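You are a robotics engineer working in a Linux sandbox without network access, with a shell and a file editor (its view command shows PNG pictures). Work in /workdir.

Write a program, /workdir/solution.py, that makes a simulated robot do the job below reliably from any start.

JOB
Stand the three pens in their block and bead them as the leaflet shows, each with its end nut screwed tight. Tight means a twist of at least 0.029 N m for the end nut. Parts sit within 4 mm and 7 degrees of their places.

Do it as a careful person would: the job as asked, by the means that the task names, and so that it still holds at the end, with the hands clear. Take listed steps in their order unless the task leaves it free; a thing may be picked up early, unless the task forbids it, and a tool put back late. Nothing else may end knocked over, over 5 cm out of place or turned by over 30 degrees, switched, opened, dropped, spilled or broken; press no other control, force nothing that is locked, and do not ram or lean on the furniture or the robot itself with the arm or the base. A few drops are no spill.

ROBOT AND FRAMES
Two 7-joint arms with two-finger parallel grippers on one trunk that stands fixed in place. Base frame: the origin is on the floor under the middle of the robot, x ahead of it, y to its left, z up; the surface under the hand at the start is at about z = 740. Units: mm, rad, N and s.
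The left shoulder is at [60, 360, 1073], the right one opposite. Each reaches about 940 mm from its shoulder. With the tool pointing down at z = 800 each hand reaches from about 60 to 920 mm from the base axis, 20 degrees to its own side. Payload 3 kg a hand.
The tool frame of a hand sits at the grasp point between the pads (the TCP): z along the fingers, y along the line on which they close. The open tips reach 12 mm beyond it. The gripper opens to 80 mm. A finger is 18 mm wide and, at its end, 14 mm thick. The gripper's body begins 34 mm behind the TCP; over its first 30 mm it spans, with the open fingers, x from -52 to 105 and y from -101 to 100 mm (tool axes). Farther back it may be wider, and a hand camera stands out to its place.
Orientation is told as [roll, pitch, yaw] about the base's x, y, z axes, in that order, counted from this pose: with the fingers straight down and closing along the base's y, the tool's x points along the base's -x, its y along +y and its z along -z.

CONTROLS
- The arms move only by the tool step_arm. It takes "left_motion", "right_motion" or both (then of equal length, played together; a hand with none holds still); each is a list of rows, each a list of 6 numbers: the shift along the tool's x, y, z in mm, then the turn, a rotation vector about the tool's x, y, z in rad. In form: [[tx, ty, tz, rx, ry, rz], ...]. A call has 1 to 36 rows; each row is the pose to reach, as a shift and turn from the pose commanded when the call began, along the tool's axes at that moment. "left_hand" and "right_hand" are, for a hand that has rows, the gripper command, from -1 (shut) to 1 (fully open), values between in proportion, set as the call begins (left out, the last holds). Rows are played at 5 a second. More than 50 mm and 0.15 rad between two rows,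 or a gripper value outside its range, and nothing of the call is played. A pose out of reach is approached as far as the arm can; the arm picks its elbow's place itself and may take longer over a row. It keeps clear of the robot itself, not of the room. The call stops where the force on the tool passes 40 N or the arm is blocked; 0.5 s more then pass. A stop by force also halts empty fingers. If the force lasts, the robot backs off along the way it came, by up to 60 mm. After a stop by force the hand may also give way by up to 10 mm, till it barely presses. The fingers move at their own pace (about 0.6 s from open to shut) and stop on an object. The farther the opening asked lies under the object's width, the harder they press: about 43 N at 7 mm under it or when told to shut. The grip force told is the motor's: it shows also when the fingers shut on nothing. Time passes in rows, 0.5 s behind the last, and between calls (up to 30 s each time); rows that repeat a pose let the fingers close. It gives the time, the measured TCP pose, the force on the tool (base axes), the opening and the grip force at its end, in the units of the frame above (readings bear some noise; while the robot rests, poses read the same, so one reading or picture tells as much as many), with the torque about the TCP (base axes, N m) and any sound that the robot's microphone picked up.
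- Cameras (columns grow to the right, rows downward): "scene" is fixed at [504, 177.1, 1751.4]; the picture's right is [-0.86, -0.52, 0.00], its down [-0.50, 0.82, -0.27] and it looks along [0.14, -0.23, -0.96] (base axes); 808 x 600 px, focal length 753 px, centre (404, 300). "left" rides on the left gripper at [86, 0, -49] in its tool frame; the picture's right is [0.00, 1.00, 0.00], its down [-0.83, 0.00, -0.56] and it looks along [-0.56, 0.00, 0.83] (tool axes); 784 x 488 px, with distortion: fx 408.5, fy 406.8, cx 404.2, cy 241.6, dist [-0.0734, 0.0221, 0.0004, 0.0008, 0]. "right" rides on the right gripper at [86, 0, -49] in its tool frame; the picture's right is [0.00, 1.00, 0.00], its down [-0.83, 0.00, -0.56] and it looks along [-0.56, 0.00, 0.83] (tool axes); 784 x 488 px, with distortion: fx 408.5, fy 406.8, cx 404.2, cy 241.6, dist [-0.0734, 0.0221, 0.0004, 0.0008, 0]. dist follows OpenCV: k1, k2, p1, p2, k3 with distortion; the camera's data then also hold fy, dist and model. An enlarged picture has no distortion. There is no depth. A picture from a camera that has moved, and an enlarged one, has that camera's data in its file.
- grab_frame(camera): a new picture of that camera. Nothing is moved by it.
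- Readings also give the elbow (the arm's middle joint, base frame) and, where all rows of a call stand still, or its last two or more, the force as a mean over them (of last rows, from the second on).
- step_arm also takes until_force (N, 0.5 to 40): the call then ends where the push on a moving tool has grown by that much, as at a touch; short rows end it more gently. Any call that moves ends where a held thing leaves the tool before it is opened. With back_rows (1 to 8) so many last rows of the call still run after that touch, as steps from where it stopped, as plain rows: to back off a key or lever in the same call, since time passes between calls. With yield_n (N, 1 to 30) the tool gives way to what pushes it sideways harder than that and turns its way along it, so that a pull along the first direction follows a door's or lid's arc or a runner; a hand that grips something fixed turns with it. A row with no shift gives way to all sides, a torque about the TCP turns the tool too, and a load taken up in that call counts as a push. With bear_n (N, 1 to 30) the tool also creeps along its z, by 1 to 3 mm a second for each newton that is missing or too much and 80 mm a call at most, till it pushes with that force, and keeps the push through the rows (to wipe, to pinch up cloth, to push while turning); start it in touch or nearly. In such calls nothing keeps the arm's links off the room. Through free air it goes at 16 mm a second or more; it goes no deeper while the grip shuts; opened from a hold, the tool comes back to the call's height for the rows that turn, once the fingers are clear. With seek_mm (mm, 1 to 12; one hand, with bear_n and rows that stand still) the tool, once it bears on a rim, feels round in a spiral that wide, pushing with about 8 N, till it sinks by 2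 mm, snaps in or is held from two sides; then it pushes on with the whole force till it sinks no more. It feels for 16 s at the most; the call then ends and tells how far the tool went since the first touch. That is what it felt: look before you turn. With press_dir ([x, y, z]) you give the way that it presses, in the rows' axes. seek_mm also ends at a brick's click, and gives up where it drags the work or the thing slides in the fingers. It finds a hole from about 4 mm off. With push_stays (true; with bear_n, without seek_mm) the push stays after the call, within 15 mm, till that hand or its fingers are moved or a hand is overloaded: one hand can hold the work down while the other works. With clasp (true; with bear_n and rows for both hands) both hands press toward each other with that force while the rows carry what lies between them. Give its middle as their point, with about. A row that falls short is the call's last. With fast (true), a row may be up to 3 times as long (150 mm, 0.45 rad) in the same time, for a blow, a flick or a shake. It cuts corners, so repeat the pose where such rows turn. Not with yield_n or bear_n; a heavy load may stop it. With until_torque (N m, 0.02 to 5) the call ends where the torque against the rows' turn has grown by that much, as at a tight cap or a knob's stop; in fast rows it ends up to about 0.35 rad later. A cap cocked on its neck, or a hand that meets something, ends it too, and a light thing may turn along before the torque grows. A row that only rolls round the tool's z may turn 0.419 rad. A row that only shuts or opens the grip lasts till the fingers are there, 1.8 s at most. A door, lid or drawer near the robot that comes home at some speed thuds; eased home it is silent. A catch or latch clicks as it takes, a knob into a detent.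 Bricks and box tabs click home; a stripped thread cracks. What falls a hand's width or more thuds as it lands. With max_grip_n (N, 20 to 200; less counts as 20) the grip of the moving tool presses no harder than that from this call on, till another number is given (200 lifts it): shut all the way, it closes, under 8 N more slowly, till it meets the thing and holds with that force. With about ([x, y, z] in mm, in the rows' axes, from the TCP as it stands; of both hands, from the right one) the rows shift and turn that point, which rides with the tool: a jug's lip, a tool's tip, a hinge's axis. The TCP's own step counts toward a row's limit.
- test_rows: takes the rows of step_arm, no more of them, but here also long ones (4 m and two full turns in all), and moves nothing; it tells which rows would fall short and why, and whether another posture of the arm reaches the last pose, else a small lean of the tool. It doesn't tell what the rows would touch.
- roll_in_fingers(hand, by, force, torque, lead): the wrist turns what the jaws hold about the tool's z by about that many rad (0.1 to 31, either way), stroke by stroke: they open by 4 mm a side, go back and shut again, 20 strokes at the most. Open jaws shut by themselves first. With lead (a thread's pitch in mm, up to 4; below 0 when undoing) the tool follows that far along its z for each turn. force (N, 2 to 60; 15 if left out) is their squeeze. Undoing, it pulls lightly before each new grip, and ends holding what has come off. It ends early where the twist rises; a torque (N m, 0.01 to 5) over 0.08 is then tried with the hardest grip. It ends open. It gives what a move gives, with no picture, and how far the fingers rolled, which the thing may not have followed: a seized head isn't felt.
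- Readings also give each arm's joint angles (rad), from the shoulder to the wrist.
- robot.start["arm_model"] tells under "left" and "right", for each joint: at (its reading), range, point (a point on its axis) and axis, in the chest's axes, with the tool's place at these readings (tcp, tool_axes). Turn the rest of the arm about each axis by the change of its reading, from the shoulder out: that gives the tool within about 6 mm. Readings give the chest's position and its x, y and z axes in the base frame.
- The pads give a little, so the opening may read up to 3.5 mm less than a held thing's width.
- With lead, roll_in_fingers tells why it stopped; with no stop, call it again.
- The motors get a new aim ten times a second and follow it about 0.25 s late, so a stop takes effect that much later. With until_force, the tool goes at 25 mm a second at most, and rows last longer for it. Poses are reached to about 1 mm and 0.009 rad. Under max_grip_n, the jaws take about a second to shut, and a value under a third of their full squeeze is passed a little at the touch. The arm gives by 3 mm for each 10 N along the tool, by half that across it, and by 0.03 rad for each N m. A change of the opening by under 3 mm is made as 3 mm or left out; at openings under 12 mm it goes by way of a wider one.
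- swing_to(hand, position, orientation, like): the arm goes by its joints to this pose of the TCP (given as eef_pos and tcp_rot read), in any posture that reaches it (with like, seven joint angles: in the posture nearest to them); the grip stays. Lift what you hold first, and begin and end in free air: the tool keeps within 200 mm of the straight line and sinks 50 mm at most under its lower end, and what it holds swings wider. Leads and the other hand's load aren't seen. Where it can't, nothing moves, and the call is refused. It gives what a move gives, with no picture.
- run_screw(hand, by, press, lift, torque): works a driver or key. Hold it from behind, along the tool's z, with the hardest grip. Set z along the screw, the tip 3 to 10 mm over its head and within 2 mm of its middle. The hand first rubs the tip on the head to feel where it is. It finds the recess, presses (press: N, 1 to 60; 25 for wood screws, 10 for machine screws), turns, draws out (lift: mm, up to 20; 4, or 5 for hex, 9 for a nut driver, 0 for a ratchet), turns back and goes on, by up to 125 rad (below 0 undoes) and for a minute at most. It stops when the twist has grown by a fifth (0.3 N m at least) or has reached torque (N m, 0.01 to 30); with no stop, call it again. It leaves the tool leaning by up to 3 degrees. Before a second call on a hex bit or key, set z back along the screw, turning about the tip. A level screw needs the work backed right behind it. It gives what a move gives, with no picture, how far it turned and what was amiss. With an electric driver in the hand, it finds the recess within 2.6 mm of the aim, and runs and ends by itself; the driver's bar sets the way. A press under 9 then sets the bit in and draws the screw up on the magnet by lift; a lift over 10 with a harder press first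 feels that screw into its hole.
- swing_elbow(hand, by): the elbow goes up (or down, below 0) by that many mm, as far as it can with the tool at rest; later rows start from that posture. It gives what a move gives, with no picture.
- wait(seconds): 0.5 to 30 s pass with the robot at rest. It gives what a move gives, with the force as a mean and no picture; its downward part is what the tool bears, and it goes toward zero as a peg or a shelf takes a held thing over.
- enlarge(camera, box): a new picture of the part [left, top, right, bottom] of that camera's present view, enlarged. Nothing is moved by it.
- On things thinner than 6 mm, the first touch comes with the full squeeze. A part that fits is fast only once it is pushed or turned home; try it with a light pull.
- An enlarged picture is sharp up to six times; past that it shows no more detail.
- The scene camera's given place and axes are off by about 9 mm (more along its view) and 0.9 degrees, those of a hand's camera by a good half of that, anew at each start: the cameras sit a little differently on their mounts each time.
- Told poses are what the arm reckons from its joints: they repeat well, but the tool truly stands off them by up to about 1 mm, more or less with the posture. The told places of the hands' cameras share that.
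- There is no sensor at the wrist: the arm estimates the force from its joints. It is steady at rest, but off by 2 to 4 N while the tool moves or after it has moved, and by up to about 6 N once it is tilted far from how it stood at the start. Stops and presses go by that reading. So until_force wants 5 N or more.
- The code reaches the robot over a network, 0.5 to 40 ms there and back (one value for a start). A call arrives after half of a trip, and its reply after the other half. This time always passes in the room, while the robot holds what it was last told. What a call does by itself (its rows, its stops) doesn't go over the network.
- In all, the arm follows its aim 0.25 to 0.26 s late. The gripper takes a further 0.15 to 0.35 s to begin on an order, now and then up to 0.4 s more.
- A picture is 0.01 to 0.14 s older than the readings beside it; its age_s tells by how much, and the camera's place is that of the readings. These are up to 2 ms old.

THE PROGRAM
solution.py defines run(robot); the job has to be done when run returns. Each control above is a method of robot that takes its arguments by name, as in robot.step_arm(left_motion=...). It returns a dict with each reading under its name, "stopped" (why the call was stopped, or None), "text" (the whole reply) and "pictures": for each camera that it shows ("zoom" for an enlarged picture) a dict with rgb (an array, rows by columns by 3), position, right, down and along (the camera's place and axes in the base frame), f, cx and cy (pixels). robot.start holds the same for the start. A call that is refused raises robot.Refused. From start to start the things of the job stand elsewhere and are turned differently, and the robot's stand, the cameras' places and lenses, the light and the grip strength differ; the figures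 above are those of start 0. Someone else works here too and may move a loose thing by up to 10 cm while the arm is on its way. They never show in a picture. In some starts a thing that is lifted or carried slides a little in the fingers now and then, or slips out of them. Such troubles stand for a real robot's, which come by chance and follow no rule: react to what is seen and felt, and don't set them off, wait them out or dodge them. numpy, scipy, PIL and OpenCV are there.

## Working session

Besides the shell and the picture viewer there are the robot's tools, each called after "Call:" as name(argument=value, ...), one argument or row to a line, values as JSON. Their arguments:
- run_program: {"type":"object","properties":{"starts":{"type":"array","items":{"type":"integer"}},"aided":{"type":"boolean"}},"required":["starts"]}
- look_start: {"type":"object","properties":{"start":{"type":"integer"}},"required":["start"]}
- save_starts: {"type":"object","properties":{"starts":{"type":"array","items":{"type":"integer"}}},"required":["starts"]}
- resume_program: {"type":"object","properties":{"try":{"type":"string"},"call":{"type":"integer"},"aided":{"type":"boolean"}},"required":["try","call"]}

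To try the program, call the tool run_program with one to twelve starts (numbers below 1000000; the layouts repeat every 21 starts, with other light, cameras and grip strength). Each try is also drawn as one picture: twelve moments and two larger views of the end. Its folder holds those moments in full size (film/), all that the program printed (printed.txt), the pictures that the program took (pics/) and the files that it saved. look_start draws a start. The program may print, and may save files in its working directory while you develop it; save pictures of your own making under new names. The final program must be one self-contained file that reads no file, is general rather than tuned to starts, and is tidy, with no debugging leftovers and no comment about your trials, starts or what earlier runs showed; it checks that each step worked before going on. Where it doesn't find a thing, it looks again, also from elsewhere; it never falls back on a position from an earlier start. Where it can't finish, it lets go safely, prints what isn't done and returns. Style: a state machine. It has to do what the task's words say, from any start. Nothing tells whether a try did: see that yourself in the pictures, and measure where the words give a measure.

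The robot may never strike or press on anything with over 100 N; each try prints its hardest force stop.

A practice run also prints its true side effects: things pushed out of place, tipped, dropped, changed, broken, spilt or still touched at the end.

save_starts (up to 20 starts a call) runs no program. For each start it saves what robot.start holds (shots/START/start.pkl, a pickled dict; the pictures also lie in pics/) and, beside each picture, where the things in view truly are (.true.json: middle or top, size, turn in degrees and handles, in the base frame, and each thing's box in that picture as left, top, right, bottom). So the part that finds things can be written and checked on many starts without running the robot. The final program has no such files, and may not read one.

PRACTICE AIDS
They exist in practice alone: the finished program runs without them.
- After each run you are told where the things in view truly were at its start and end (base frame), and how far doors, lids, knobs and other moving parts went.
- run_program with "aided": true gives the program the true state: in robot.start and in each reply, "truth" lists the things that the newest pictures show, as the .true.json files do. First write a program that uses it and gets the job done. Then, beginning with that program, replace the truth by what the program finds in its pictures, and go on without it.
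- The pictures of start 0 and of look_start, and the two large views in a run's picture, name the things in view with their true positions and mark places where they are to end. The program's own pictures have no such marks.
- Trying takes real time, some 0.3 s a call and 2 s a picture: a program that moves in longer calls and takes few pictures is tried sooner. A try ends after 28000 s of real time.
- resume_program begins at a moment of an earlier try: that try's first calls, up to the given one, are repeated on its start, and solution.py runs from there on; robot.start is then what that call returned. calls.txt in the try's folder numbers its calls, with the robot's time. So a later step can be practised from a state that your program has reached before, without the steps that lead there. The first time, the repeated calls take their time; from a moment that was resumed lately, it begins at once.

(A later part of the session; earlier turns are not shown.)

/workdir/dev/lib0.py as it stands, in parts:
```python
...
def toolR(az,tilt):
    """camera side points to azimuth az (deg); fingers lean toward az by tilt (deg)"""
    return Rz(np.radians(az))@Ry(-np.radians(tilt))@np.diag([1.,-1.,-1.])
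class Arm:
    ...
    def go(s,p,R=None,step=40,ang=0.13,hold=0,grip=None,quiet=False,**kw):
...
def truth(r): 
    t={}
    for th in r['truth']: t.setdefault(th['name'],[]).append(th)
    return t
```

Call:
resume_program(
  try="runs/012_start2",
  call=132,
  aided=true,
)

```text
start 2: the program ran to its end; ended at 442 s after 44 calls; force stops 0; side effects: bp pink pen is still touched; picture: runs/013_start2/film.png
truly, at the start (base frame, mm): pen block middle [740.0, 60.0, 763.0], turned -90.0 degrees; pink pen middle [716.0, 352.0, 759.0], turned -85.0 degrees; white round bead middle [616.0, -182.0, 750.0], turned -64.0 degrees; red diamond bead middle [640.0, -121.0, 750.0], turned -36.0 degrees; yellow round bead middle [842.0, -4.0, 750.0], turned -24.0 degrees; teal pen middle [720.0, 301.0, 759.0], turned -85.0 degrees; blue barrel bead middle [787.0, -376.0, 750.0], turned -138.0 degrees; white diamond bead middle [827.0, -75.0, 750.0], turned 94.0 degrees; green round bead middle [660.0, -35.0, 750.0], turned 77.0 degrees; black pen middle [712.0, 401.0, 759.0], turned -85.0 degrees; orange round bead middle [832.0, -399.0, 750.0], turned 154.0 degrees; purple barrel bead middle [601.0, -21.0, 750.0], turned -171.0 degrees; pink diamond bead middle [706.0, -240.0, 758.0], turned -88.0 degrees; end nut middle [756.0, -238.0, 756.0], turned -88.0 degrees; end nut middle [754.0, -190.0, 756.0], turned -88.0 degrees; end nut middle [800.0, -270.0, 754.0], turned -89.0 degrees
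truly, at the end (base frame, mm): pen block middle [740.0, 60.0, 763.0], turned -90.0 degrees; pink pen middle [739.0, 60.0, 822.0], turned 143.0 degrees; white round bead middle [616.0, -182.0, 750.0], turned -64.0 degrees; red diamond bead middle [738.0, 59.0, 860.0], turned -149.0 degrees; yellow round bead middle [842.0, -4.0, 750.0], turned -24.0 degrees; teal pen middle [720.0, 303.0, 759.0], turned -85.0 degrees; blue barrel bead middle [787.0, -376.0, 750.0], turned -138.0 degrees; white diamond bead middle [827.0, -75.0, 750.0], turned 94.0 degrees; green round bead middle [739.0, 59.0, 840.0], turned -35.0 degrees; black pen middle [711.0, 403.0, 759.0], turned -85.0 degrees; orange round bead middle [832.0, -399.0, 750.0], turned 154.0 degrees; purple barrel bead middle [737.0, 59.0, 880.0], turned 75.0 degrees; pink diamond bead middle [706.0, -240.0, 758.0], turned -88.0 degrees; end nut middle [756.0, -238.0, 756.0], turned -88.0 degrees; end nut middle [737.0, 60.0, 898.0], turned 141.0 degrees; end nut middle [799.0, -270.0, 754.0], turned -177.0 degrees
    [([740.0, 60.0, 822.0], -102.0, 1), ([739.0, 60.0, 900.0], -153.0, 1)]
spin 4.80 t=179.0 real=10 got 4.80 [739.7  59.5 907.1] [ 0.4  1.  -2.5] 1.473 12.3 []
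    [([740.0, 60.0, 822.0], -102.0, 0), ([739.0, 60.0, 900.0], -67.0, 0)]
spin 4.80 t=187.2 real=10 got 4.80 [739.8  59.5 907.5] [ 0.8 -0.6 -0.8] 1.482 12.1 []
    [([740.0, 60.0, 822.0], -103.0, 0), ([739.0, 60.0, 899.0], 18.0, 0)]
spin 4.80 t=195.6 real=9 got 4.80 [740.2  59.3 907.3] [ 0.2  0.7 -2.1] 1.47 12.0 []
    [([740.0, 60.0, 822.0], -102.0, 0), ([739.0, 59.0, 899.0], 104.0, 0)]
spin 4.80 t=203.9 real=9 got 4.80 [739.5  59.  906.8] [ 1.4 -1.   0.1] 1.48 12.1 []
    [([739.0, 60.0, 822.0], -101.0, 1), ([738.0, 59.0, 899.0], -169.0, 1)]
spin 4.80 t=212.5 real=9 got 4.80 [739.2  59.4 906.7] [0.3 0.2 0.5] 1.487 12.1 []
    [([739.0, 60.0, 822.0], -99.0, 2), ([737.0, 59.0, 898.0], -80.0, 2)]
15 0.04 255.2 90 [739.6  59.3 906.7] 0.255 ['fingers rolled: 5.777', 'strokes: 6', 'stopped: the twist at the wrist rose to the torque asked for']
    [([740.0, 60.0, 822.0], -99.0, 1), ([739.0, 60.0, 898.0], -58.0, 1)]
15 0.04 267.0 25 [739.7  59.2 906.7] 0.293 ['fingers rolled: 0.035', 'strokes: 2', 'stopped: the twist at the wrist rose to the torque asked for']
    [([740.0, 60.0, 822.0], -99.0, 1), ([739.0, 60.0, 898.0], -60.0, 1)]
15 0.04 278.6 22 [739.7  59.2 906.6] 0.312 ['fingers rolled: 0.035', 'strokes: 2', 'stopped: the twist at the wrist rose to the torque asked for']
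    [([740.0, 60.0, 822.0], -100.0, 1), ([739.0, 60.0, 898.0], -60.0, 1)]
15 0.06 290.8 23 [739.8  59.2 906.5] 0.552 ['fingers rolled: 0.035', 'strokes: 2', 'stopped: the twist at the wrist rose to the torque asked for']
    [([740.0, 60.0, 822.0], -100.0, 1), ([739.0, 60.0, 898.0], -74.0, 1)]
15 0.08 337.5 94 [739.2  59.4 906.8] -0.648 ['fingers rolled: 2.723', 'strokes: 6', 'stopped: the twist at the wrist rose to the torque asked for']
    [([740.0, 60.0, 822.0], -128.0, 1), ([738.0, 60.0, 898.0], -121.0, 1)]
15 0.12 370.8 63 [739.3  60.  907.1] -0.637 ['fingers rolled: 6.301', 'strokes: 4']
    [([740.0, 60.0, 822.0], 97.0, 1), ([738.0, 60.0, 898.0], 100.0, 1)]
15 0.18 413.1 81 [738.4  60.3 907.4] -0.621 ['fingers rolled: 6.301', 'strokes: 6']
    [([739.0, 60.0, 822.0], -89.0, 1), ([737.0, 60.0, 898.0], -90.0, 1)]
15 0.3 441.8 53 [737.4  60.1 907.6] -0.604 ['fingers rolled: 6.301', 'strokes: 4']
    [([739.0, 60.0, 822.0], 143.0, 2), ([737.0, 60.0, 898.0], 141.0, 2)]
```

```bash
cd /workdir; cat > dev/e8.py <<'E'
def run(robot):
    A={s:Arm(robot,s) for s in ('left','right')}
    T=truth(robot.start); log=[]
    def shot(a):
        r=robot.grab_frame(camera=a.side); pic=r['pictures'][a.side]
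        R=np.c_[pic['right'],pic['down'],pic['along']]
        print(a.side,a.mp,a.mR.T@(pic['position']-a.mp),(a.mR.T@R)[:,2]*100,(a.mR.T@R)[:,0]*100)
        log.append(dict(side=a.side,pic=pic,p=a.mp,R=a.mR,q=a.q,truth=r['truth'],w=a.w))
    for side,sg in (('right',-1),('left',1)):
        a=A[side]; o=A['left' if side=='right' else 'right']
        o.go([480,-sg*480,1050],toolR(180,0),quiet=True)
        c=np.array([700,sg*130,750.])
        for az,tilt,d in ((180,-20,330),(180,0,200),(135,-25,220),(90,0,220),(45,10,220),(0,20,220),(0,-10,220),(45,-15,160),(90,-25,220),(180,-30,160),(225,0,200),(180,10,160)):
            R=toolR(180+(az-180)*sg,tilt)
            look=R@np.array([-0.563,0,0.827]); p=c-look*d-R@np.array([86,0,-49.]); p[2]=max(p[2],850)
            a.go(p,R,hold=1,quiet=True); shot(a)
        robot.enlarge(camera=side,box=[180,330,340,470])
        a.go(a.p+[0,0,150],quiet=True)
    pickle.dump(log,open('cal.pkl','wb'))
E
cat dev/lib0.py dev/kin.py dev/e8.py > solution.py
```

```text
(no output)
```

Call:
run_program(
  starts=[3,9,12],
  aided=true,
)

```text
start 3: the program ran to its end; ended at 62 s after 54 calls; force stops 0; side effects: none; picture: runs/014_start3/film.png
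truly, at the start (base frame, mm): pen block middle [747.0, 192.0, 763.0], turned 1.0 degrees; pink pen middle [848.0, 367.0, 759.0], turned -105.0 degrees; white round bead middle [600.0, -300.0, 750.0], turned 164.0 degrees; red diamond bead middle [849.0, 96.0, 750.0], turned 42.0 degrees; yellow round bead middle [789.0, 118.0, 750.0], turned -93.0 degrees; teal pen middle [835.0, 317.0, 759.0], turned -105.0 degrees; blue barrel bead middle [747.0, -288.0, 750.0], turned -35.0 degrees; white diamond bead middle [719.0, 82.0, 750.0], turned 144.0 degrees; green round bead middle [663.0, 34.0, 750.0], turned 23.0 degrees; black pen middle [861.0, 415.0, 759.0], turned -105.0 degrees; orange round bead middle [811.0, -273.0, 750.0], turned -52.0 degrees; purple barrel bead middle [835.0, 263.0, 750.0], turned 16.0 degrees; pink diamond bead middle [689.0, -148.0, 758.0], turned -85.0 degrees; end nut middle [739.0, -144.0, 756.0], turned -85.0 degrees; end nut middle [735.0, -96.0, 756.0], turned -85.0 degrees; end nut middle [762.0, -249.0, 746.0], turned -82.0 degrees
truly, at the end (base frame, mm): pen block middle [747.0, 192.0, 763.0], turned 1.0 degrees; pink pen middle [848.0, 367.0, 759.0], turned -105.0 degrees; white round bead middle [600.0, -300.0, 750.0], turned 164.0 degrees; red diamond bead middle [849.0, 96.0, 750.0], turned 42.0 degrees; yellow round bead middle [789.0, 118.0, 750.0], turned -93.0 degrees; teal pen middle [835.0, 317.0, 759.0], turned -105.0 degrees; blue barrel bead middle [747.0, -288.0, 750.0], turned -35.0 degrees; white diamond bead middle [719.0, 82.0, 750.0], turned 144.0 degrees; green round bead middle [663.0, 34.0, 750.0], turned 23.0 degrees; black pen middle [861.0, 415.0, 759.0], turned -105.0 degrees; orange round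 bead middle [811.0, -273.0, 750.0], turned -52.0 degrees; pink diamond bead middle [689.0, -148.0, 758.0], turned -85.0 degrees; end nut middle [739.0, -144.0, 756.0], turned -85.0 degrees; end nut middle [735.0, -96.0, 756.0], turned -85.0 degrees; end nut middle [762.0, -249.0, 746.0], turned -82.0 degrees; leaflet middle [1016.0, 40.0, 873.0], turned -91.0 degrees
right [ 530.2 -129.6  926.5] [ 86.87   0.09 -47.16] [-56.21   0.06  82.71] [ -0.12 100.    -0.14]
right [ 673.1 -130.   865.9] [ 86.14   0.03 -47.84] [-56.22   0.19  82.7 ] [ -0.   100.    -0.23]
right [ 635.9 -193.6  854.5] [ 86.75  -0.36 -47.14] [-56.21   0.05  82.71] [ -0.22 100.    -0.2 ]
right [ 699.7 -168.3  883.3] [ 87.39  -0.96 -47.35] [-56.38   0.11  82.6 ] [  0.   100.    -0.14]
right [ 710.1 -139.7  887.9] [ 88.13  -0.65 -47.13] [-56.38  -0.08  82.59] [  0.04 100.     0.13]
right [ 689.8 -129.6  888.3] [ 88.35   0.   -46.92] [-56.34  -0.28  82.62] [ -0.09 100.     0.27]
right [ 759.8 -129.6  874.2] [ 88.69   0.45 -47.67] [-56.32  -0.2   82.63] [  0.01 100.     0.25]
right [ 718.  -148.2  850.9] [ 88.31  -0.99 -47.4 ] [-56.35   0.02  82.62] [  0.07 100.     0.04]
right [ 699.8 -220.7  854.6] [ 87.49  -0.98 -47.38] [-56.42   0.08  82.56] [ -0.02 100.    -0.12]
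right [ 655.1 -129.8  850.4] [ 86.81   0.15 -47.05] [-56.12  -0.02  82.76] [ -0.19 100.    -0.11]
right [ 680.8 -111.4  866.6] [ 86.83   0.55 -47.7 ] [-56.1    0.08  82.78] [  0.05 100.01  -0.06]
right [ 710.9 -130.1  850.5] [ 86.31  -0.26 -47.83] [-56.08   0.21  82.79] [  0.05 100.    -0.21]
left [529.2 129.6 926.3] [ 85.92  -0.11 -48.92] [-56.21   0.19  82.71] [ -0.05 100.    -0.25]
left [672.8 130.7 865.7] [ 86.1   -0.27 -49.33] [-56.29   0.18  82.67] [  0.1  100.    -0.15]
left [635.6 194.8 854.5] [ 85.82  -0.12 -49.03] [-56.1    0.07  82.79] [ -0.08 100.    -0.13]
left [700.4 168.3 882.9] [ 86.4   -0.34 -48.93] [-56.12   0.02  82.77] [  0.1  100.     0.05]
left [709.8 140.2 887.6] [ 85.8    0.23 -48.7 ] [-56.26  -0.24  82.67] [ -0.   100.     0.29]
left [689.5 130.3 888.1] [ 85.7    0.02 -49.08] [-56.3   -0.27  82.65] [ -0.15 100.     0.21]
left [760.4 130.7 874.6] [ 86.09   0.75 -48.75] [-56.27  -0.15  82.66] [ -0.02 100.     0.18]
left [717.3 148.6 850.2] [ 85.7   -0.   -49.06] [-56.21  -0.17  82.71] [  0.1  100.     0.28]
left [699.  221.  854.6] [ 86.26   0.28 -48.79] [-56.07  -0.05  82.8 ] [  0.01 100.     0.07]
left [654.2 130.2 850.3] [ 86.19   0.3  -49.11] [-56.24   0.1   82.68] [ -0.08 100.    -0.16]
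left [680.6 111.8 867.1] [ 85.91   0.08 -48.9 ] [-56.29   0.2   82.66] [  0.   100.01  -0.24]
left [709.8 130.5 850.2] [ 86.24   0.   -48.93] [-56.2    0.28  82.71] [  0.07 100.    -0.3 ]

start 9: the program ran to its end; ended at 64 s after 54 calls; force stops 0; side effects: none; picture: runs/014_start9/film.png
truly, at the start (base frame, mm): pen block middle [757.0, 73.0, 763.0], turned -87.0 degrees; pink pen middle [682.0, 346.0, 759.0], turned -92.0 degrees; white round bead middle [728.0, -334.0, 750.0], turned 53.0 degrees; red diamond bead middle [689.0, -55.0, 750.0], turned 179.0 degrees; yellow round bead middle [675.0, 138.0, 750.0], turned 169.0 degrees; teal pen middle [680.0, 295.0, 759.0], turned -92.0 degrees; blue barrel bead middle [780.0, -350.0, 750.0], turned -86.0 degrees; white diamond bead middle [638.0, -64.0, 750.0], turned -47.0 degrees; green round bead middle [849.0, 98.0, 750.0], turned -74.0 degrees; black pen middle [684.0, 396.0, 759.0], turned -92.0 degrees; orange round bead middle [791.0, -196.0, 750.0], turned 142.0 degrees; purple barrel bead middle [584.0, 50.0, 750.0], turned -169.0 degrees; pink diamond bead middle [603.0, -269.0, 758.0], turned -27.0 degrees; end nut middle [664.0, -252.0, 756.0], turned -82.0 degrees; end nut middle [592.0, -160.0, 754.0], turned -135.0 degrees; end nut middle [736.0, -294.0, 754.0], turned -97.0 degrees
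truly, at the end (base frame, mm): pen block middle [757.0, 73.0, 763.0], turned -87.0 degrees; pink pen middle [682.0, 346.0, 759.0], turned -92.0 degrees; white round bead middle [728.0, -334.0, 750.0], turned 53.0 degrees; red diamond bead middle [689.0, -55.0, 750.0], turned 179.0 degrees; yellow round bead middle [675.0, 138.0, 750.0], turned 169.0 degrees; teal pen middle [680.0, 295.0, 759.0], turned -92.0 degrees; blue barrel bead middle [780.0, -350.0, 750.0], turned -86.0 degrees; white diamond bead middle [638.0, -64.0, 750.0], turned -47.0 degrees; green round bead middle [849.0, 98.0, 750.0], turned -74.0 degrees; black pen middle [684.0, 396.0, 759.0], turned -92.0 degrees; orange round bead middle [791.0, -196.0, 750.0], turned 142.0 degrees; pink diamond bead middle [603.0, -269.0, 758.0], turned -27.0 degrees; end nut middle [664.0, -252.0, 756.0], turned -82.0 degrees; end nut middle [592.0, -160.0, 754.0], turned -135.0 degrees; end nut middle [736.0, -294.0, 754.0], turned -97.0 degrees; pen rest middle [654.0, 347.0, 749.0], turned -2.0 degrees
right [ 529.8 -129.6  926.7] [ 85.82  -1.49 -48.26] [-56.17   0.01  82.74] [  0.03 100.    -0.01]
right [ 673.2 -130.1  866.5] [ 85.7   -1.43 -48.43] [-56.25  -0.13  82.69] [ -0.08 100.     0.1 ]
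right [ 635.6 -192.9  854.6] [ 86.71  -1.65 -48.45] [-56.1   -0.06  82.78] [  0.06 100.     0.11]
right [ 699.  -167.5  883.2] [ 87.41  -0.7  -48.27] [-56.1   -0.01  82.78] [ -0.22 100.    -0.12]
right [ 709.7 -139.3  887.4] [ 87.44   0.68 -48.21] [-56.28   0.04  82.65] [ -0.02 100.    -0.05]
right [ 689.7 -129.7  888.6] [ 86.53   1.29 -48.14] [-56.27   0.08  82.66] [ -0.02 100.    -0.1 ]
right [ 759.6 -129.6  874.3] [ 86.68   1.44 -48.64] [-56.35   0.07  82.61] [ -0.1  100.    -0.15]
right [ 717.6 -148.2  850.2] [ 87.45   0.44 -48.92] [-56.36   0.02  82.6 ] [ -0.03 100.    -0.04]
right [ 700.1 -220.   854.8] [ 87.52  -0.53 -48.94] [-56.14   0.11  82.75] [ -0.06 100.    -0.18]
right [ 654.3 -129.6  850.7] [ 85.8  -1.6 -48.2] [-56.04  -0.18  82.82] [ -0.09 100.     0.15]
right [ 680.7 -111.3  866.7] [ 84.79  -0.87 -48.64] [-56.23  -0.06  82.7 ] [ -0.1 100.   -0. ]
right [ 710.2 -130.1  850.6] [ 85.37  -1.3  -48.35] [-56.15  -0.19  82.75] [ -0.23 100.     0.07]
left [530.4 130.9 926.5] [ 85.93   0.2  -48.95] [-56.1   -0.13  82.77] [ -0.06 100.     0.12]
left [673.4 131.2 866.6] [ 86.2   -0.07 -48.83] [-56.27  -0.2   82.67] [ -0.13 100.     0.15]
left [635.9 194.4 854.9] [ 86.11   0.12 -48.95] [-56.29  -0.24  82.65] [ -0.14 100.     0.2 ]
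left [699.7 168.8 883.5] [ 86.26  -0.04 -48.93] [-56.27  -0.13  82.67] [ -0.08 100.     0.1 ]
left [710.3 141.  887.7] [ 85.93  -0.27 -48.94] [-56.34  -0.05  82.61] [ -0.03 100.     0.04]
left [689.9 131.2 888.1] [ 85.96   0.26 -48.93] [-56.35  -0.01  82.61] [ -0.08 100.    -0.03]
left [760.2 131.2 874.2] [ 85.81   0.02 -49.02] [-56.32   0.04  82.63] [ -0.05 100.    -0.08]
left [718.1 149.2 850.6] [ 85.81   0.07 -49.1 ] [-56.33  -0.11  82.62] [ -0.03 100.     0.1 ]
left [700.  221.5 854.9] [ 86.26  -0.12 -49.01] [-56.16  -0.1   82.73] [ -0.08 100.     0.07]
left [655.  130.3 850.8] [ 86.12   0.2  -48.84] [-56.18  -0.14  82.73] [ -0.08 100.     0.11]
left [680.6 111.9 867.2] [ 85.91   0.12 -49.  ] [-56.11  -0.06  82.78] [ -0.05 100.     0.04]
left [710.3 131.2 849.9] [ 85.99  -0.07 -48.83] [-56.13  -0.08  82.75] [ -0.09 100.     0.02]

start 12: the program ran to its end; ended at 63 s after 54 calls; force stops 0; side effects: none; picture: runs/014_start12/film.png
truly, at the start (base frame, mm): pen block middle [705.0, 110.0, 763.0], turned 120.0 degrees; pink pen middle [759.0, 332.0, 759.0], turned -105.0 degrees; white round bead middle [628.0, -113.0, 750.0], turned 173.0 degrees; red diamond bead middle [817.0, 205.0, 750.0], turned 51.0 degrees; yellow round bead middle [791.0, -46.0, 750.0], turned -95.0 degrees; teal pen middle [746.0, 283.0, 759.0], turned -105.0 degrees; blue barrel bead middle [811.0, -339.0, 750.0], turned -60.0 degrees; white diamond bead middle [592.0, -36.0, 750.0], turned -102.0 degrees; green round bead middle [808.0, -161.0, 758.0], turned -71.0 degrees; black pen middle [772.0, 381.0, 759.0], turned -105.0 degrees; orange round bead middle [624.0, -288.0, 750.0], turned -66.0 degrees; purple barrel bead middle [590.0, 36.0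, 750.0], turned 161.0 degrees; pink diamond bead middle [689.0, -221.0, 758.0], turned -92.0 degrees; end nut middle [739.0, -222.0, 756.0], turned -92.0 degrees; end nut middle [740.0, -174.0, 756.0], turned -92.0 degrees; end nut middle [761.0, -269.0, 754.0], turned 34.0 degrees
truly, at the end (base frame, mm): pen block middle [705.0, 110.0, 763.0], turned 120.0 degrees; pink pen middle [759.0, 332.0, 759.0], turned -105.0 degrees; white round bead middle [628.0, -113.0, 750.0], turned 173.0 degrees; red diamond bead middle [817.0, 205.0, 750.0], turned 51.0 degrees; yellow round bead middle [791.0, -46.0, 750.0], turned -95.0 degrees; teal pen middle [746.0, 283.0, 759.0], turned -105.0 degrees; blue barrel bead middle [811.0, -339.0, 750.0], turned -60.0 degrees; white diamond bead middle [592.0, -36.0, 750.0], turned -102.0 degrees; green round bead middle [808.0, -161.0, 758.0], turned -71.0 degrees; black pen middle [772.0, 381.0, 759.0], turned -105.0 degrees; orange round bead middle [624.0, -288.0, 750.0], turned -66.0 degrees; purple barrel bead middle [590.0, 36.0, 750.0], turned 161.0 degrees; pink diamond bead middle [689.0, -221.0, 758.0], turned -92.0 degrees; end nut middle [739.0, -222.0, 756.0], turned -92.0 degrees; end nut middle [740.0, -174.0, 756.0], turned -92.0 degrees; end nut middle [761.0, -269.0, 754.0], turned 34.0 degrees
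right [ 529.6 -129.6  926.2] [ 87.17   0.2  -48.95] [-56.34   0.01  82.62] [ -0.05 100.    -0.05]
right [ 673.  -129.9  866.6] [ 87.4    0.53 -48.33] [-56.42   0.06  82.57] [  0.04 100.    -0.05]
right [ 635.5 -194.4  854.9] [ 86.85   0.87 -48.63] [-56.39  -0.02  82.59] [  0.12 100.     0.1 ]
right [ 699.7 -168.1  883. ] [ 85.86   1.18 -48.43] [-56.26  -0.1   82.67] [  0.02 100.     0.14]
right [ 710.4 -140.   888. ] [ 85.09   0.62 -48.32] [-56.27  -0.05  82.67] [ -0.05 100.     0.01]
right [ 690.  -130.   888.4] [ 84.57  -0.4  -48.9 ] [-56.15  -0.01  82.75] [  0.   100.     0.02]
right [ 760.1 -130.1  874.5] [ 84.85  -0.25 -48.51] [-56.    -0.    82.86] [  0.16 100.     0.11]
right [ 718.1 -148.1  850.5] [ 85.03   0.55 -47.76] [-56.28  -0.01  82.65] [  0.1  100.     0.09]
right [ 699.5 -220.3  854.5] [ 86.22   1.07 -48.44] [-56.2    0.01  82.72] [  0.23 100.     0.14]
right [ 654.8 -129.8  850.8] [ 87.53   0.3  -49.19] [-56.41   0.04  82.57] [  0.07 100.    -0.01]
right [ 681.  -110.5  866.3] [ 86.83  -1.18 -48.2 ] [-56.36   0.32  82.6 ] [  0.08 100.    -0.34]
right [ 710.6 -130.1  850.1] [ 87.32   0.36 -48.36] [-56.31  -0.    82.64] [ -0.12 100.    -0.08]
left [530.  130.5 926.4] [ 85.94   0.21 -49.05] [-56.36   0.2   82.61] [  0.05 100.    -0.22]
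left [673.6 130.7 866.4] [ 85.9   -0.23 -49.  ] [-56.35   0.05  82.62] [  0.04 100.    -0.04]
left [636.2 194.4 854.6] [ 85.7   -0.27 -48.98] [-56.27   0.23  82.66] [  0.05 100.01  -0.25]
left [699.8 168.3 883.8] [ 86.1    0.01 -48.87] [-56.14   0.13  82.75] [  0.13 100.    -0.07]
left [710.3 140.5 887.5] [ 86.17  -0.1  -48.95] [-56.08   0.03  82.79] [  0.13 100.     0.04]
left [690.  129.8 888.6] [ 86.02  -0.1  -48.58] [-56.14  -0.09  82.76] [  0.12 100.     0.18]
left [759.6 129.9 874.8] [ 86.14  -0.24 -49.25] [-56.03  -0.05  82.83] [  0.08 100.     0.12]
left [718.1 148.2 851.4] [ 86.01  -0.   -48.64] [-56.14   0.17  82.76] [  0.12 100.    -0.13]
left [699.4 221.1 855.1] [ 86.15   0.67 -48.73] [-56.17   0.05  82.74] [ -0.09 100.    -0.12]
left [655.2 130.5 851.1] [ 86.35  -0.   -48.63] [-56.34   0.05  82.62] [ -0.08 100.    -0.12]
left [680.7 112.1 866.5] [ 86.03  -0.18 -48.91] [-56.34  -0.06  82.61] [  0.15 100.     0.16]
left [710.5 130.3 850.5] [ 85.81   0.13 -49.03] [-56.44   0.14  82.55] [  0.11 100.    -0.09]
```

```bash
cd /workdir; ls runs/014*; cut -c1-150 runs/014*/printed.txt; stat -c '%y %n' runs/01[456]*/calls.txt
```

```text
runs/014_start12:
cal.pkl
calls.txt
film
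film.png
pics
printed.txt
solution.py

runs/014_start3:
cal.pkl
calls.txt
film
film.png
pics
printed.txt
solution.py

runs/014_start9:
cal.pkl
calls.txt
film
film.png
pics
printed.txt
solution.py
right [ 529.6 -129.6  926.2] [ 87.17   0.2  -48.95] [-56.34   0.01  82.62] [ -0.05 100.    -0.05]
right [ 673.  -129.9  866.6] [ 87.4    0.53 -48.33] [-56.42   0.06  82.57] [  0.04 100.    -0.05]
right [ 635.5 -194.4  854.9] [ 86.85   0.87 -48.63] [-56.39  -0.02  82.59] [  0.12 100.     0.1 ]
right [ 699.7 -168.1  883. ] [ 85.86   1.18 -48.43] [-56.26  -0.1   82.67] [  0.02 100.     0.14]
right [ 710.4 -140.   888. ] [ 85.09   0.62 -48.32] [-56.27  -0.05  82.67] [ -0.05 100.     0.01]
right [ 690.  -130.   888.4] [ 84.57  -0.4  -48.9 ] [-56.15  -0.01  82.75] [  0.   100.     0.02]
right [ 760.1 -130.1  874.5] [ 84.85  -0.25 -48.51] [-56.    -0.    82.86] [  0.16 100.     0.11]
right [ 718.1 -148.1  850.5] [ 85.03   0.55 -47.76] [-56.28  -0.01  82.65] [  0.1  100.     0.09]
right [ 699.5 -220.3  854.5] [ 86.22   1.07 -48.44] [-56.2    0.01  82.72] [  0.23 100.     0.14]
right [ 654.8 -129.8  850.8] [ 87.53   0.3  -49.19] [-56.41   0.04  82.57] [  0.07 100.    -0.01]
right [ 681.  -110.5  866.3] [ 86.83  -1.18 -48.2 ] [-56.36   0.32  82.6 ] [  0.08 100.    -0.34]
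right [ 710.6 -130.1  850.1] [ 87.32   0.36 -48.36] [-56.31  -0.    82.64] [ -0.12 100.    -0.08]
left [530.  130.5 926.4] [ 85.94   0.21 -49.05] [-56.36   0.2   82.61] [  0.05 100.    -0.22]
left [673.6 130.7 866.4] [ 85.9   -0.23 -49.  ] [-56.35   0.05  82.62] [  0.04 100.    -0.04]
left [636.2 194.4 854.6] [ 85.7   -0.27 -48.98] [-56.27   0.23  82.66] [  0.05 100.01  -0.25]
left [699.8 168.3 883.8] [ 86.1    0.01 -48.87] [-56.14   0.13  82.75] [  0.13 100.    -0.07]
left [710.3 140.5 887.5] [ 86.17  -0.1  -48.95] [-56.08   0.03  82.79] [  0.13 100.     0.04]
left [690.  129.8 888.6] [ 86.02  -0.1  -48.58] [-56.14  -0.09  82.76] [  0.12 100.     0.18]
left [759.6 129.9 874.8] [ 86.14  -0.24 -49.25] [-56.03  -0.05  82.83] [  0.08 100.     0.12]
left [718.1 148.2 851.4] [ 86.01  -0.   -48.64] [-56.14   0.17  82.76] [  0.12 100.    -0.13]
left [699.4 221.1 855.1] [ 86.15   0.67 -48.73] [-56.17   0.05  82.74] [ -0.09 100.    -0.12]
left [655.2 130.5 851.1] [ 86.35  -0.   -48.63] [-56.34   0.05  82.62] [ -0.08 100.    -0.12]
left [680.7 112.1 866.5] [ 86.03  -0.18 -48.91] [-56.34  -0.06  82.61] [  0.15 100.     0.16]
left [710.5 130.3 850.5] [ 85.81   0.13 -49.03] [-56.44   0.14  82.55] [  0.11 100.    -0.09]
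right [ 530.2 -129.6  926.5] [ 86.87   0.09 -47.16] [-56.21   0.06  82.71] [ -0.12 100.    -0.14]
right [ 673.1 -130.   865.9] [ 86.14   0.03 -47.84] [-56.22   0.19  82.7 ] [ -0.   100.    -0.23]
right [ 635.9 -193.6  854.5] [ 86.75  -0.36 -47.14] [-56.21   0.05  82.71] [ -0.22 100.    -0.2 ]
right [ 699.7 -168.3  883.3] [ 87.39  -0.96 -47.35] [-56.38   0.11  82.6 ] [  0.   100.    -0.14]
right [ 710.1 -139.7  887.9] [ 88.13  -0.65 -47.13] [-56.38  -0.08  82.59] [  0.04 100.     0.13]
right [ 689.8 -129.6  888.3] [ 88.35   0.   -46.92] [-56.34  -0.28  82.62] [ -0.09 100.     0.27]
right [ 759.8 -129.6  874.2] [ 88.69   0.45 -47.67] [-56.32  -0.2   82.63] [  0.01 100.     0.25]
right [ 718.  -148.2  850.9] [ 88.31  -0.99 -47.4 ] [-56.35   0.02  82.62] [  0.07 100.     0.04]
right [ 699.8 -220.7  854.6] [ 87.49  -0.98 -47.38] [-56.42   0.08  82.56] [ -0.02 100.    -0.12]
right [ 655.1 -129.8  850.4] [ 86.81   0.15 -47.05] [-56.12  -0.02  82.76] [ -0.19 100.    -0.11]
right [ 680.8 -111.4  866.6] [ 86.83   0.55 -47.7 ] [-56.1    0.08  82.78] [  0.05 100.01  -0.06]
right [ 710.9 -130.1  850.5] [ 86.31  -0.26 -47.83] [-56.08   0.21  82.79] [  0.05 100.    -0.21]
left [529.2 129.6 926.3] [ 85.92  -0.11 -48.92] [-56.21   0.19  82.71] [ -0.05 100.    -0.25]
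left [672.8 130.7 865.7] [ 86.1   -0.27 -49.33] [-56.29   0.18  82.67] [  0.1  100.    -0.15]
left [635.6 194.8 854.5] [ 85.82  -0.12 -49.03] [-56.1    0.07  82.79] [ -0.08 100.    -0.13]
left [700.4 168.3 882.9] [ 86.4   -0.34 -48.93] [-56.12   0.02  82.77] [  0.1  100.     0.05]
left [709.8 140.2 887.6] [ 85.8    0.23 -48.7 ] [-56.26  -0.24  82.67] [ -0.   100.     0.29]
left [689.5 130.3 888.1] [ 85.7    0.02 -49.08] [-56.3   -0.27  82.65] [ -0.15 100.     0.21]
left [760.4 130.7 874.6] [ 86.09   0.75 -48.75] [-56.27  -0.15  82.66] [ -0.02 100.     0.18]
left [717.3 148.6 850.2] [ 85.7   -0.   -49.06] [-56.21  -0.17  82.71] [  0.1  100.     0.28]
left [699.  221.  854.6] [ 86.26   0.28 -48.79] [-56.07  -0.05  82.8 ] [  0.01 100.     0.07]
left [654.2 130.2 850.3] [ 86.19   0.3  -49.11] [-56.24   0.1   82.68] [ -0.08 100.    -0.16]
left [680.6 111.8 867.1] [ 85.91   0.08 -48.9 ] [-56.29   0.2   82.66] [  0.   100.01  -0.24]
left [709.8 130.5 850.2] [ 86.24   0.   -48.93] [-56.2    0.28  82.71] [  0.07 100.    -0.3 ]
right [ 529.8 -129.6  926.7] [ 85.82  -1.49 -48.26] [-56.17   0.01  82.74] [  0.03 100.    -0.01]
right [ 673.2 -130.1  866.5] [ 85.7   -1.43 -48.43] [-56.25  -0.13  82.69] [ -0.08 100.     0.1 ]
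right [ 635.6 -192.9  854.6] [ 86.71  -1.65 -48.45] [-56.1   -0.06  82.78] [  0.06 100.     0.11]
right [ 699.  -167.5  883.2] [ 87.41  -0.7  -48.27] [-56.1   -0.01  82.78] [ -0.22 100.    -0.12]
right [ 709.7 -139.3  887.4] [ 87.44   0.68 -48.21] [-56.28   0.04  82.65] [ -0.02 100.    -0.05]
right [ 689.7 -129.7  888.6] [ 86.53   1.29 -48.14] [-56.27   0.08  82.66] [ -0.02 100.    -0.1 ]
right [ 759.6 -129.6  874.3] [ 86.68   1.44 -48.64] [-56.35   0.07  82.61] [ -0.1  100.    -0.15]
right [ 717.6 -148.2  850.2] [ 87.45   0.44 -48.92] [-56.36   0.02  82.6 ] [ -0.03 100.    -0.04]
right [ 700.1 -220.   854.8] [ 87.52  -0.53 -48.94] [-56.14   0.11  82.75] [ -0.06 100.    -0.18]
right [ 654.3 -129.6  850.7] [ 85.8  -1.6 -48.2] [-56.04  -0.18  82.82] [ -0.09 100.     0.15]
right [ 680.7 -111.3  866.7] [ 84.79  -0.87 -48.64] [-56.23  -0.06  82.7 ] [ -0.1 100.   -0. ]
right [ 710.2 -130.1  850.6] [ 85.37  -1.3  -48.35] [-56.15  -0.19  82.75] [ -0.23 100.     0.07]
left [530.4 130.9 926.5] [ 85.93   0.2  -48.95] [-56.1   -0.13  82.77] [ -0.06 100.     0.12]
left [673.4 131.2 866.6] [ 86.2   -0.07 -48.83] [-56.27  -0.2   82.67] [ -0.13 100.     0.15]
left [635.9 194.4 854.9] [ 86.11   0.12 -48.95] [-56.29  -0.24  82.65] [ -0.14 100.     0.2 ]
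left [699.7 168.8 883.5] [ 86.26  -0.04 -48.93] [-56.27  -0.13  82.67] [ -0.08 100.     0.1 ]
left [710.3 141.  887.7] [ 85.93  -0.27 -48.94] [-56.34  -0.05  82.61] [ -0.03 100.     0.04]
left [689.9 131.2 888.1] [ 85.96   0.26 -48.93] [-56.35  -0.01  82.61] [ -0.08 100.    -0.03]
left [760.2 131.2 874.2] [ 85.81   0.02 -49.02] [-56.32   0.04  82.63] [ -0.05 100.    -0.08]
left [718.1 149.2 850.6] [ 85.81   0.07 -49.1 ] [-56.33  -0.11  82.62] [ -0.03 100.     0.1 ]
left [700.  221.5 854.9] [ 86.26  -0.12 -49.01] [-56.16  -0.1   82.73] [ -0.08 100.     0.07]
left [655.  130.3 850.8] [ 86.12   0.2  -48.84] [-56.18  -0.14  82.73] [ -0.08 100.     0.11]
left [680.6 111.9 867.2] [ 85.91   0.12 -49.  ] [-56.11  -0.06  82.78] [ -0.05 100.     0.04]
left [710.3 131.2 849.9] [ 85.99  -0.07 -48.83] [-56.13  -0.08  82.75] [ -0.09 100.     0.02]
1970-01-01 00:00:00.000000000 +0000 runs/014_start12/calls.txt
1970-01-01 00:00:00.000000000 +0000 runs/014_start3/calls.txt
1970-01-01 00:00:00.000000000 +0000 runs/014_start9/calls.txt
```

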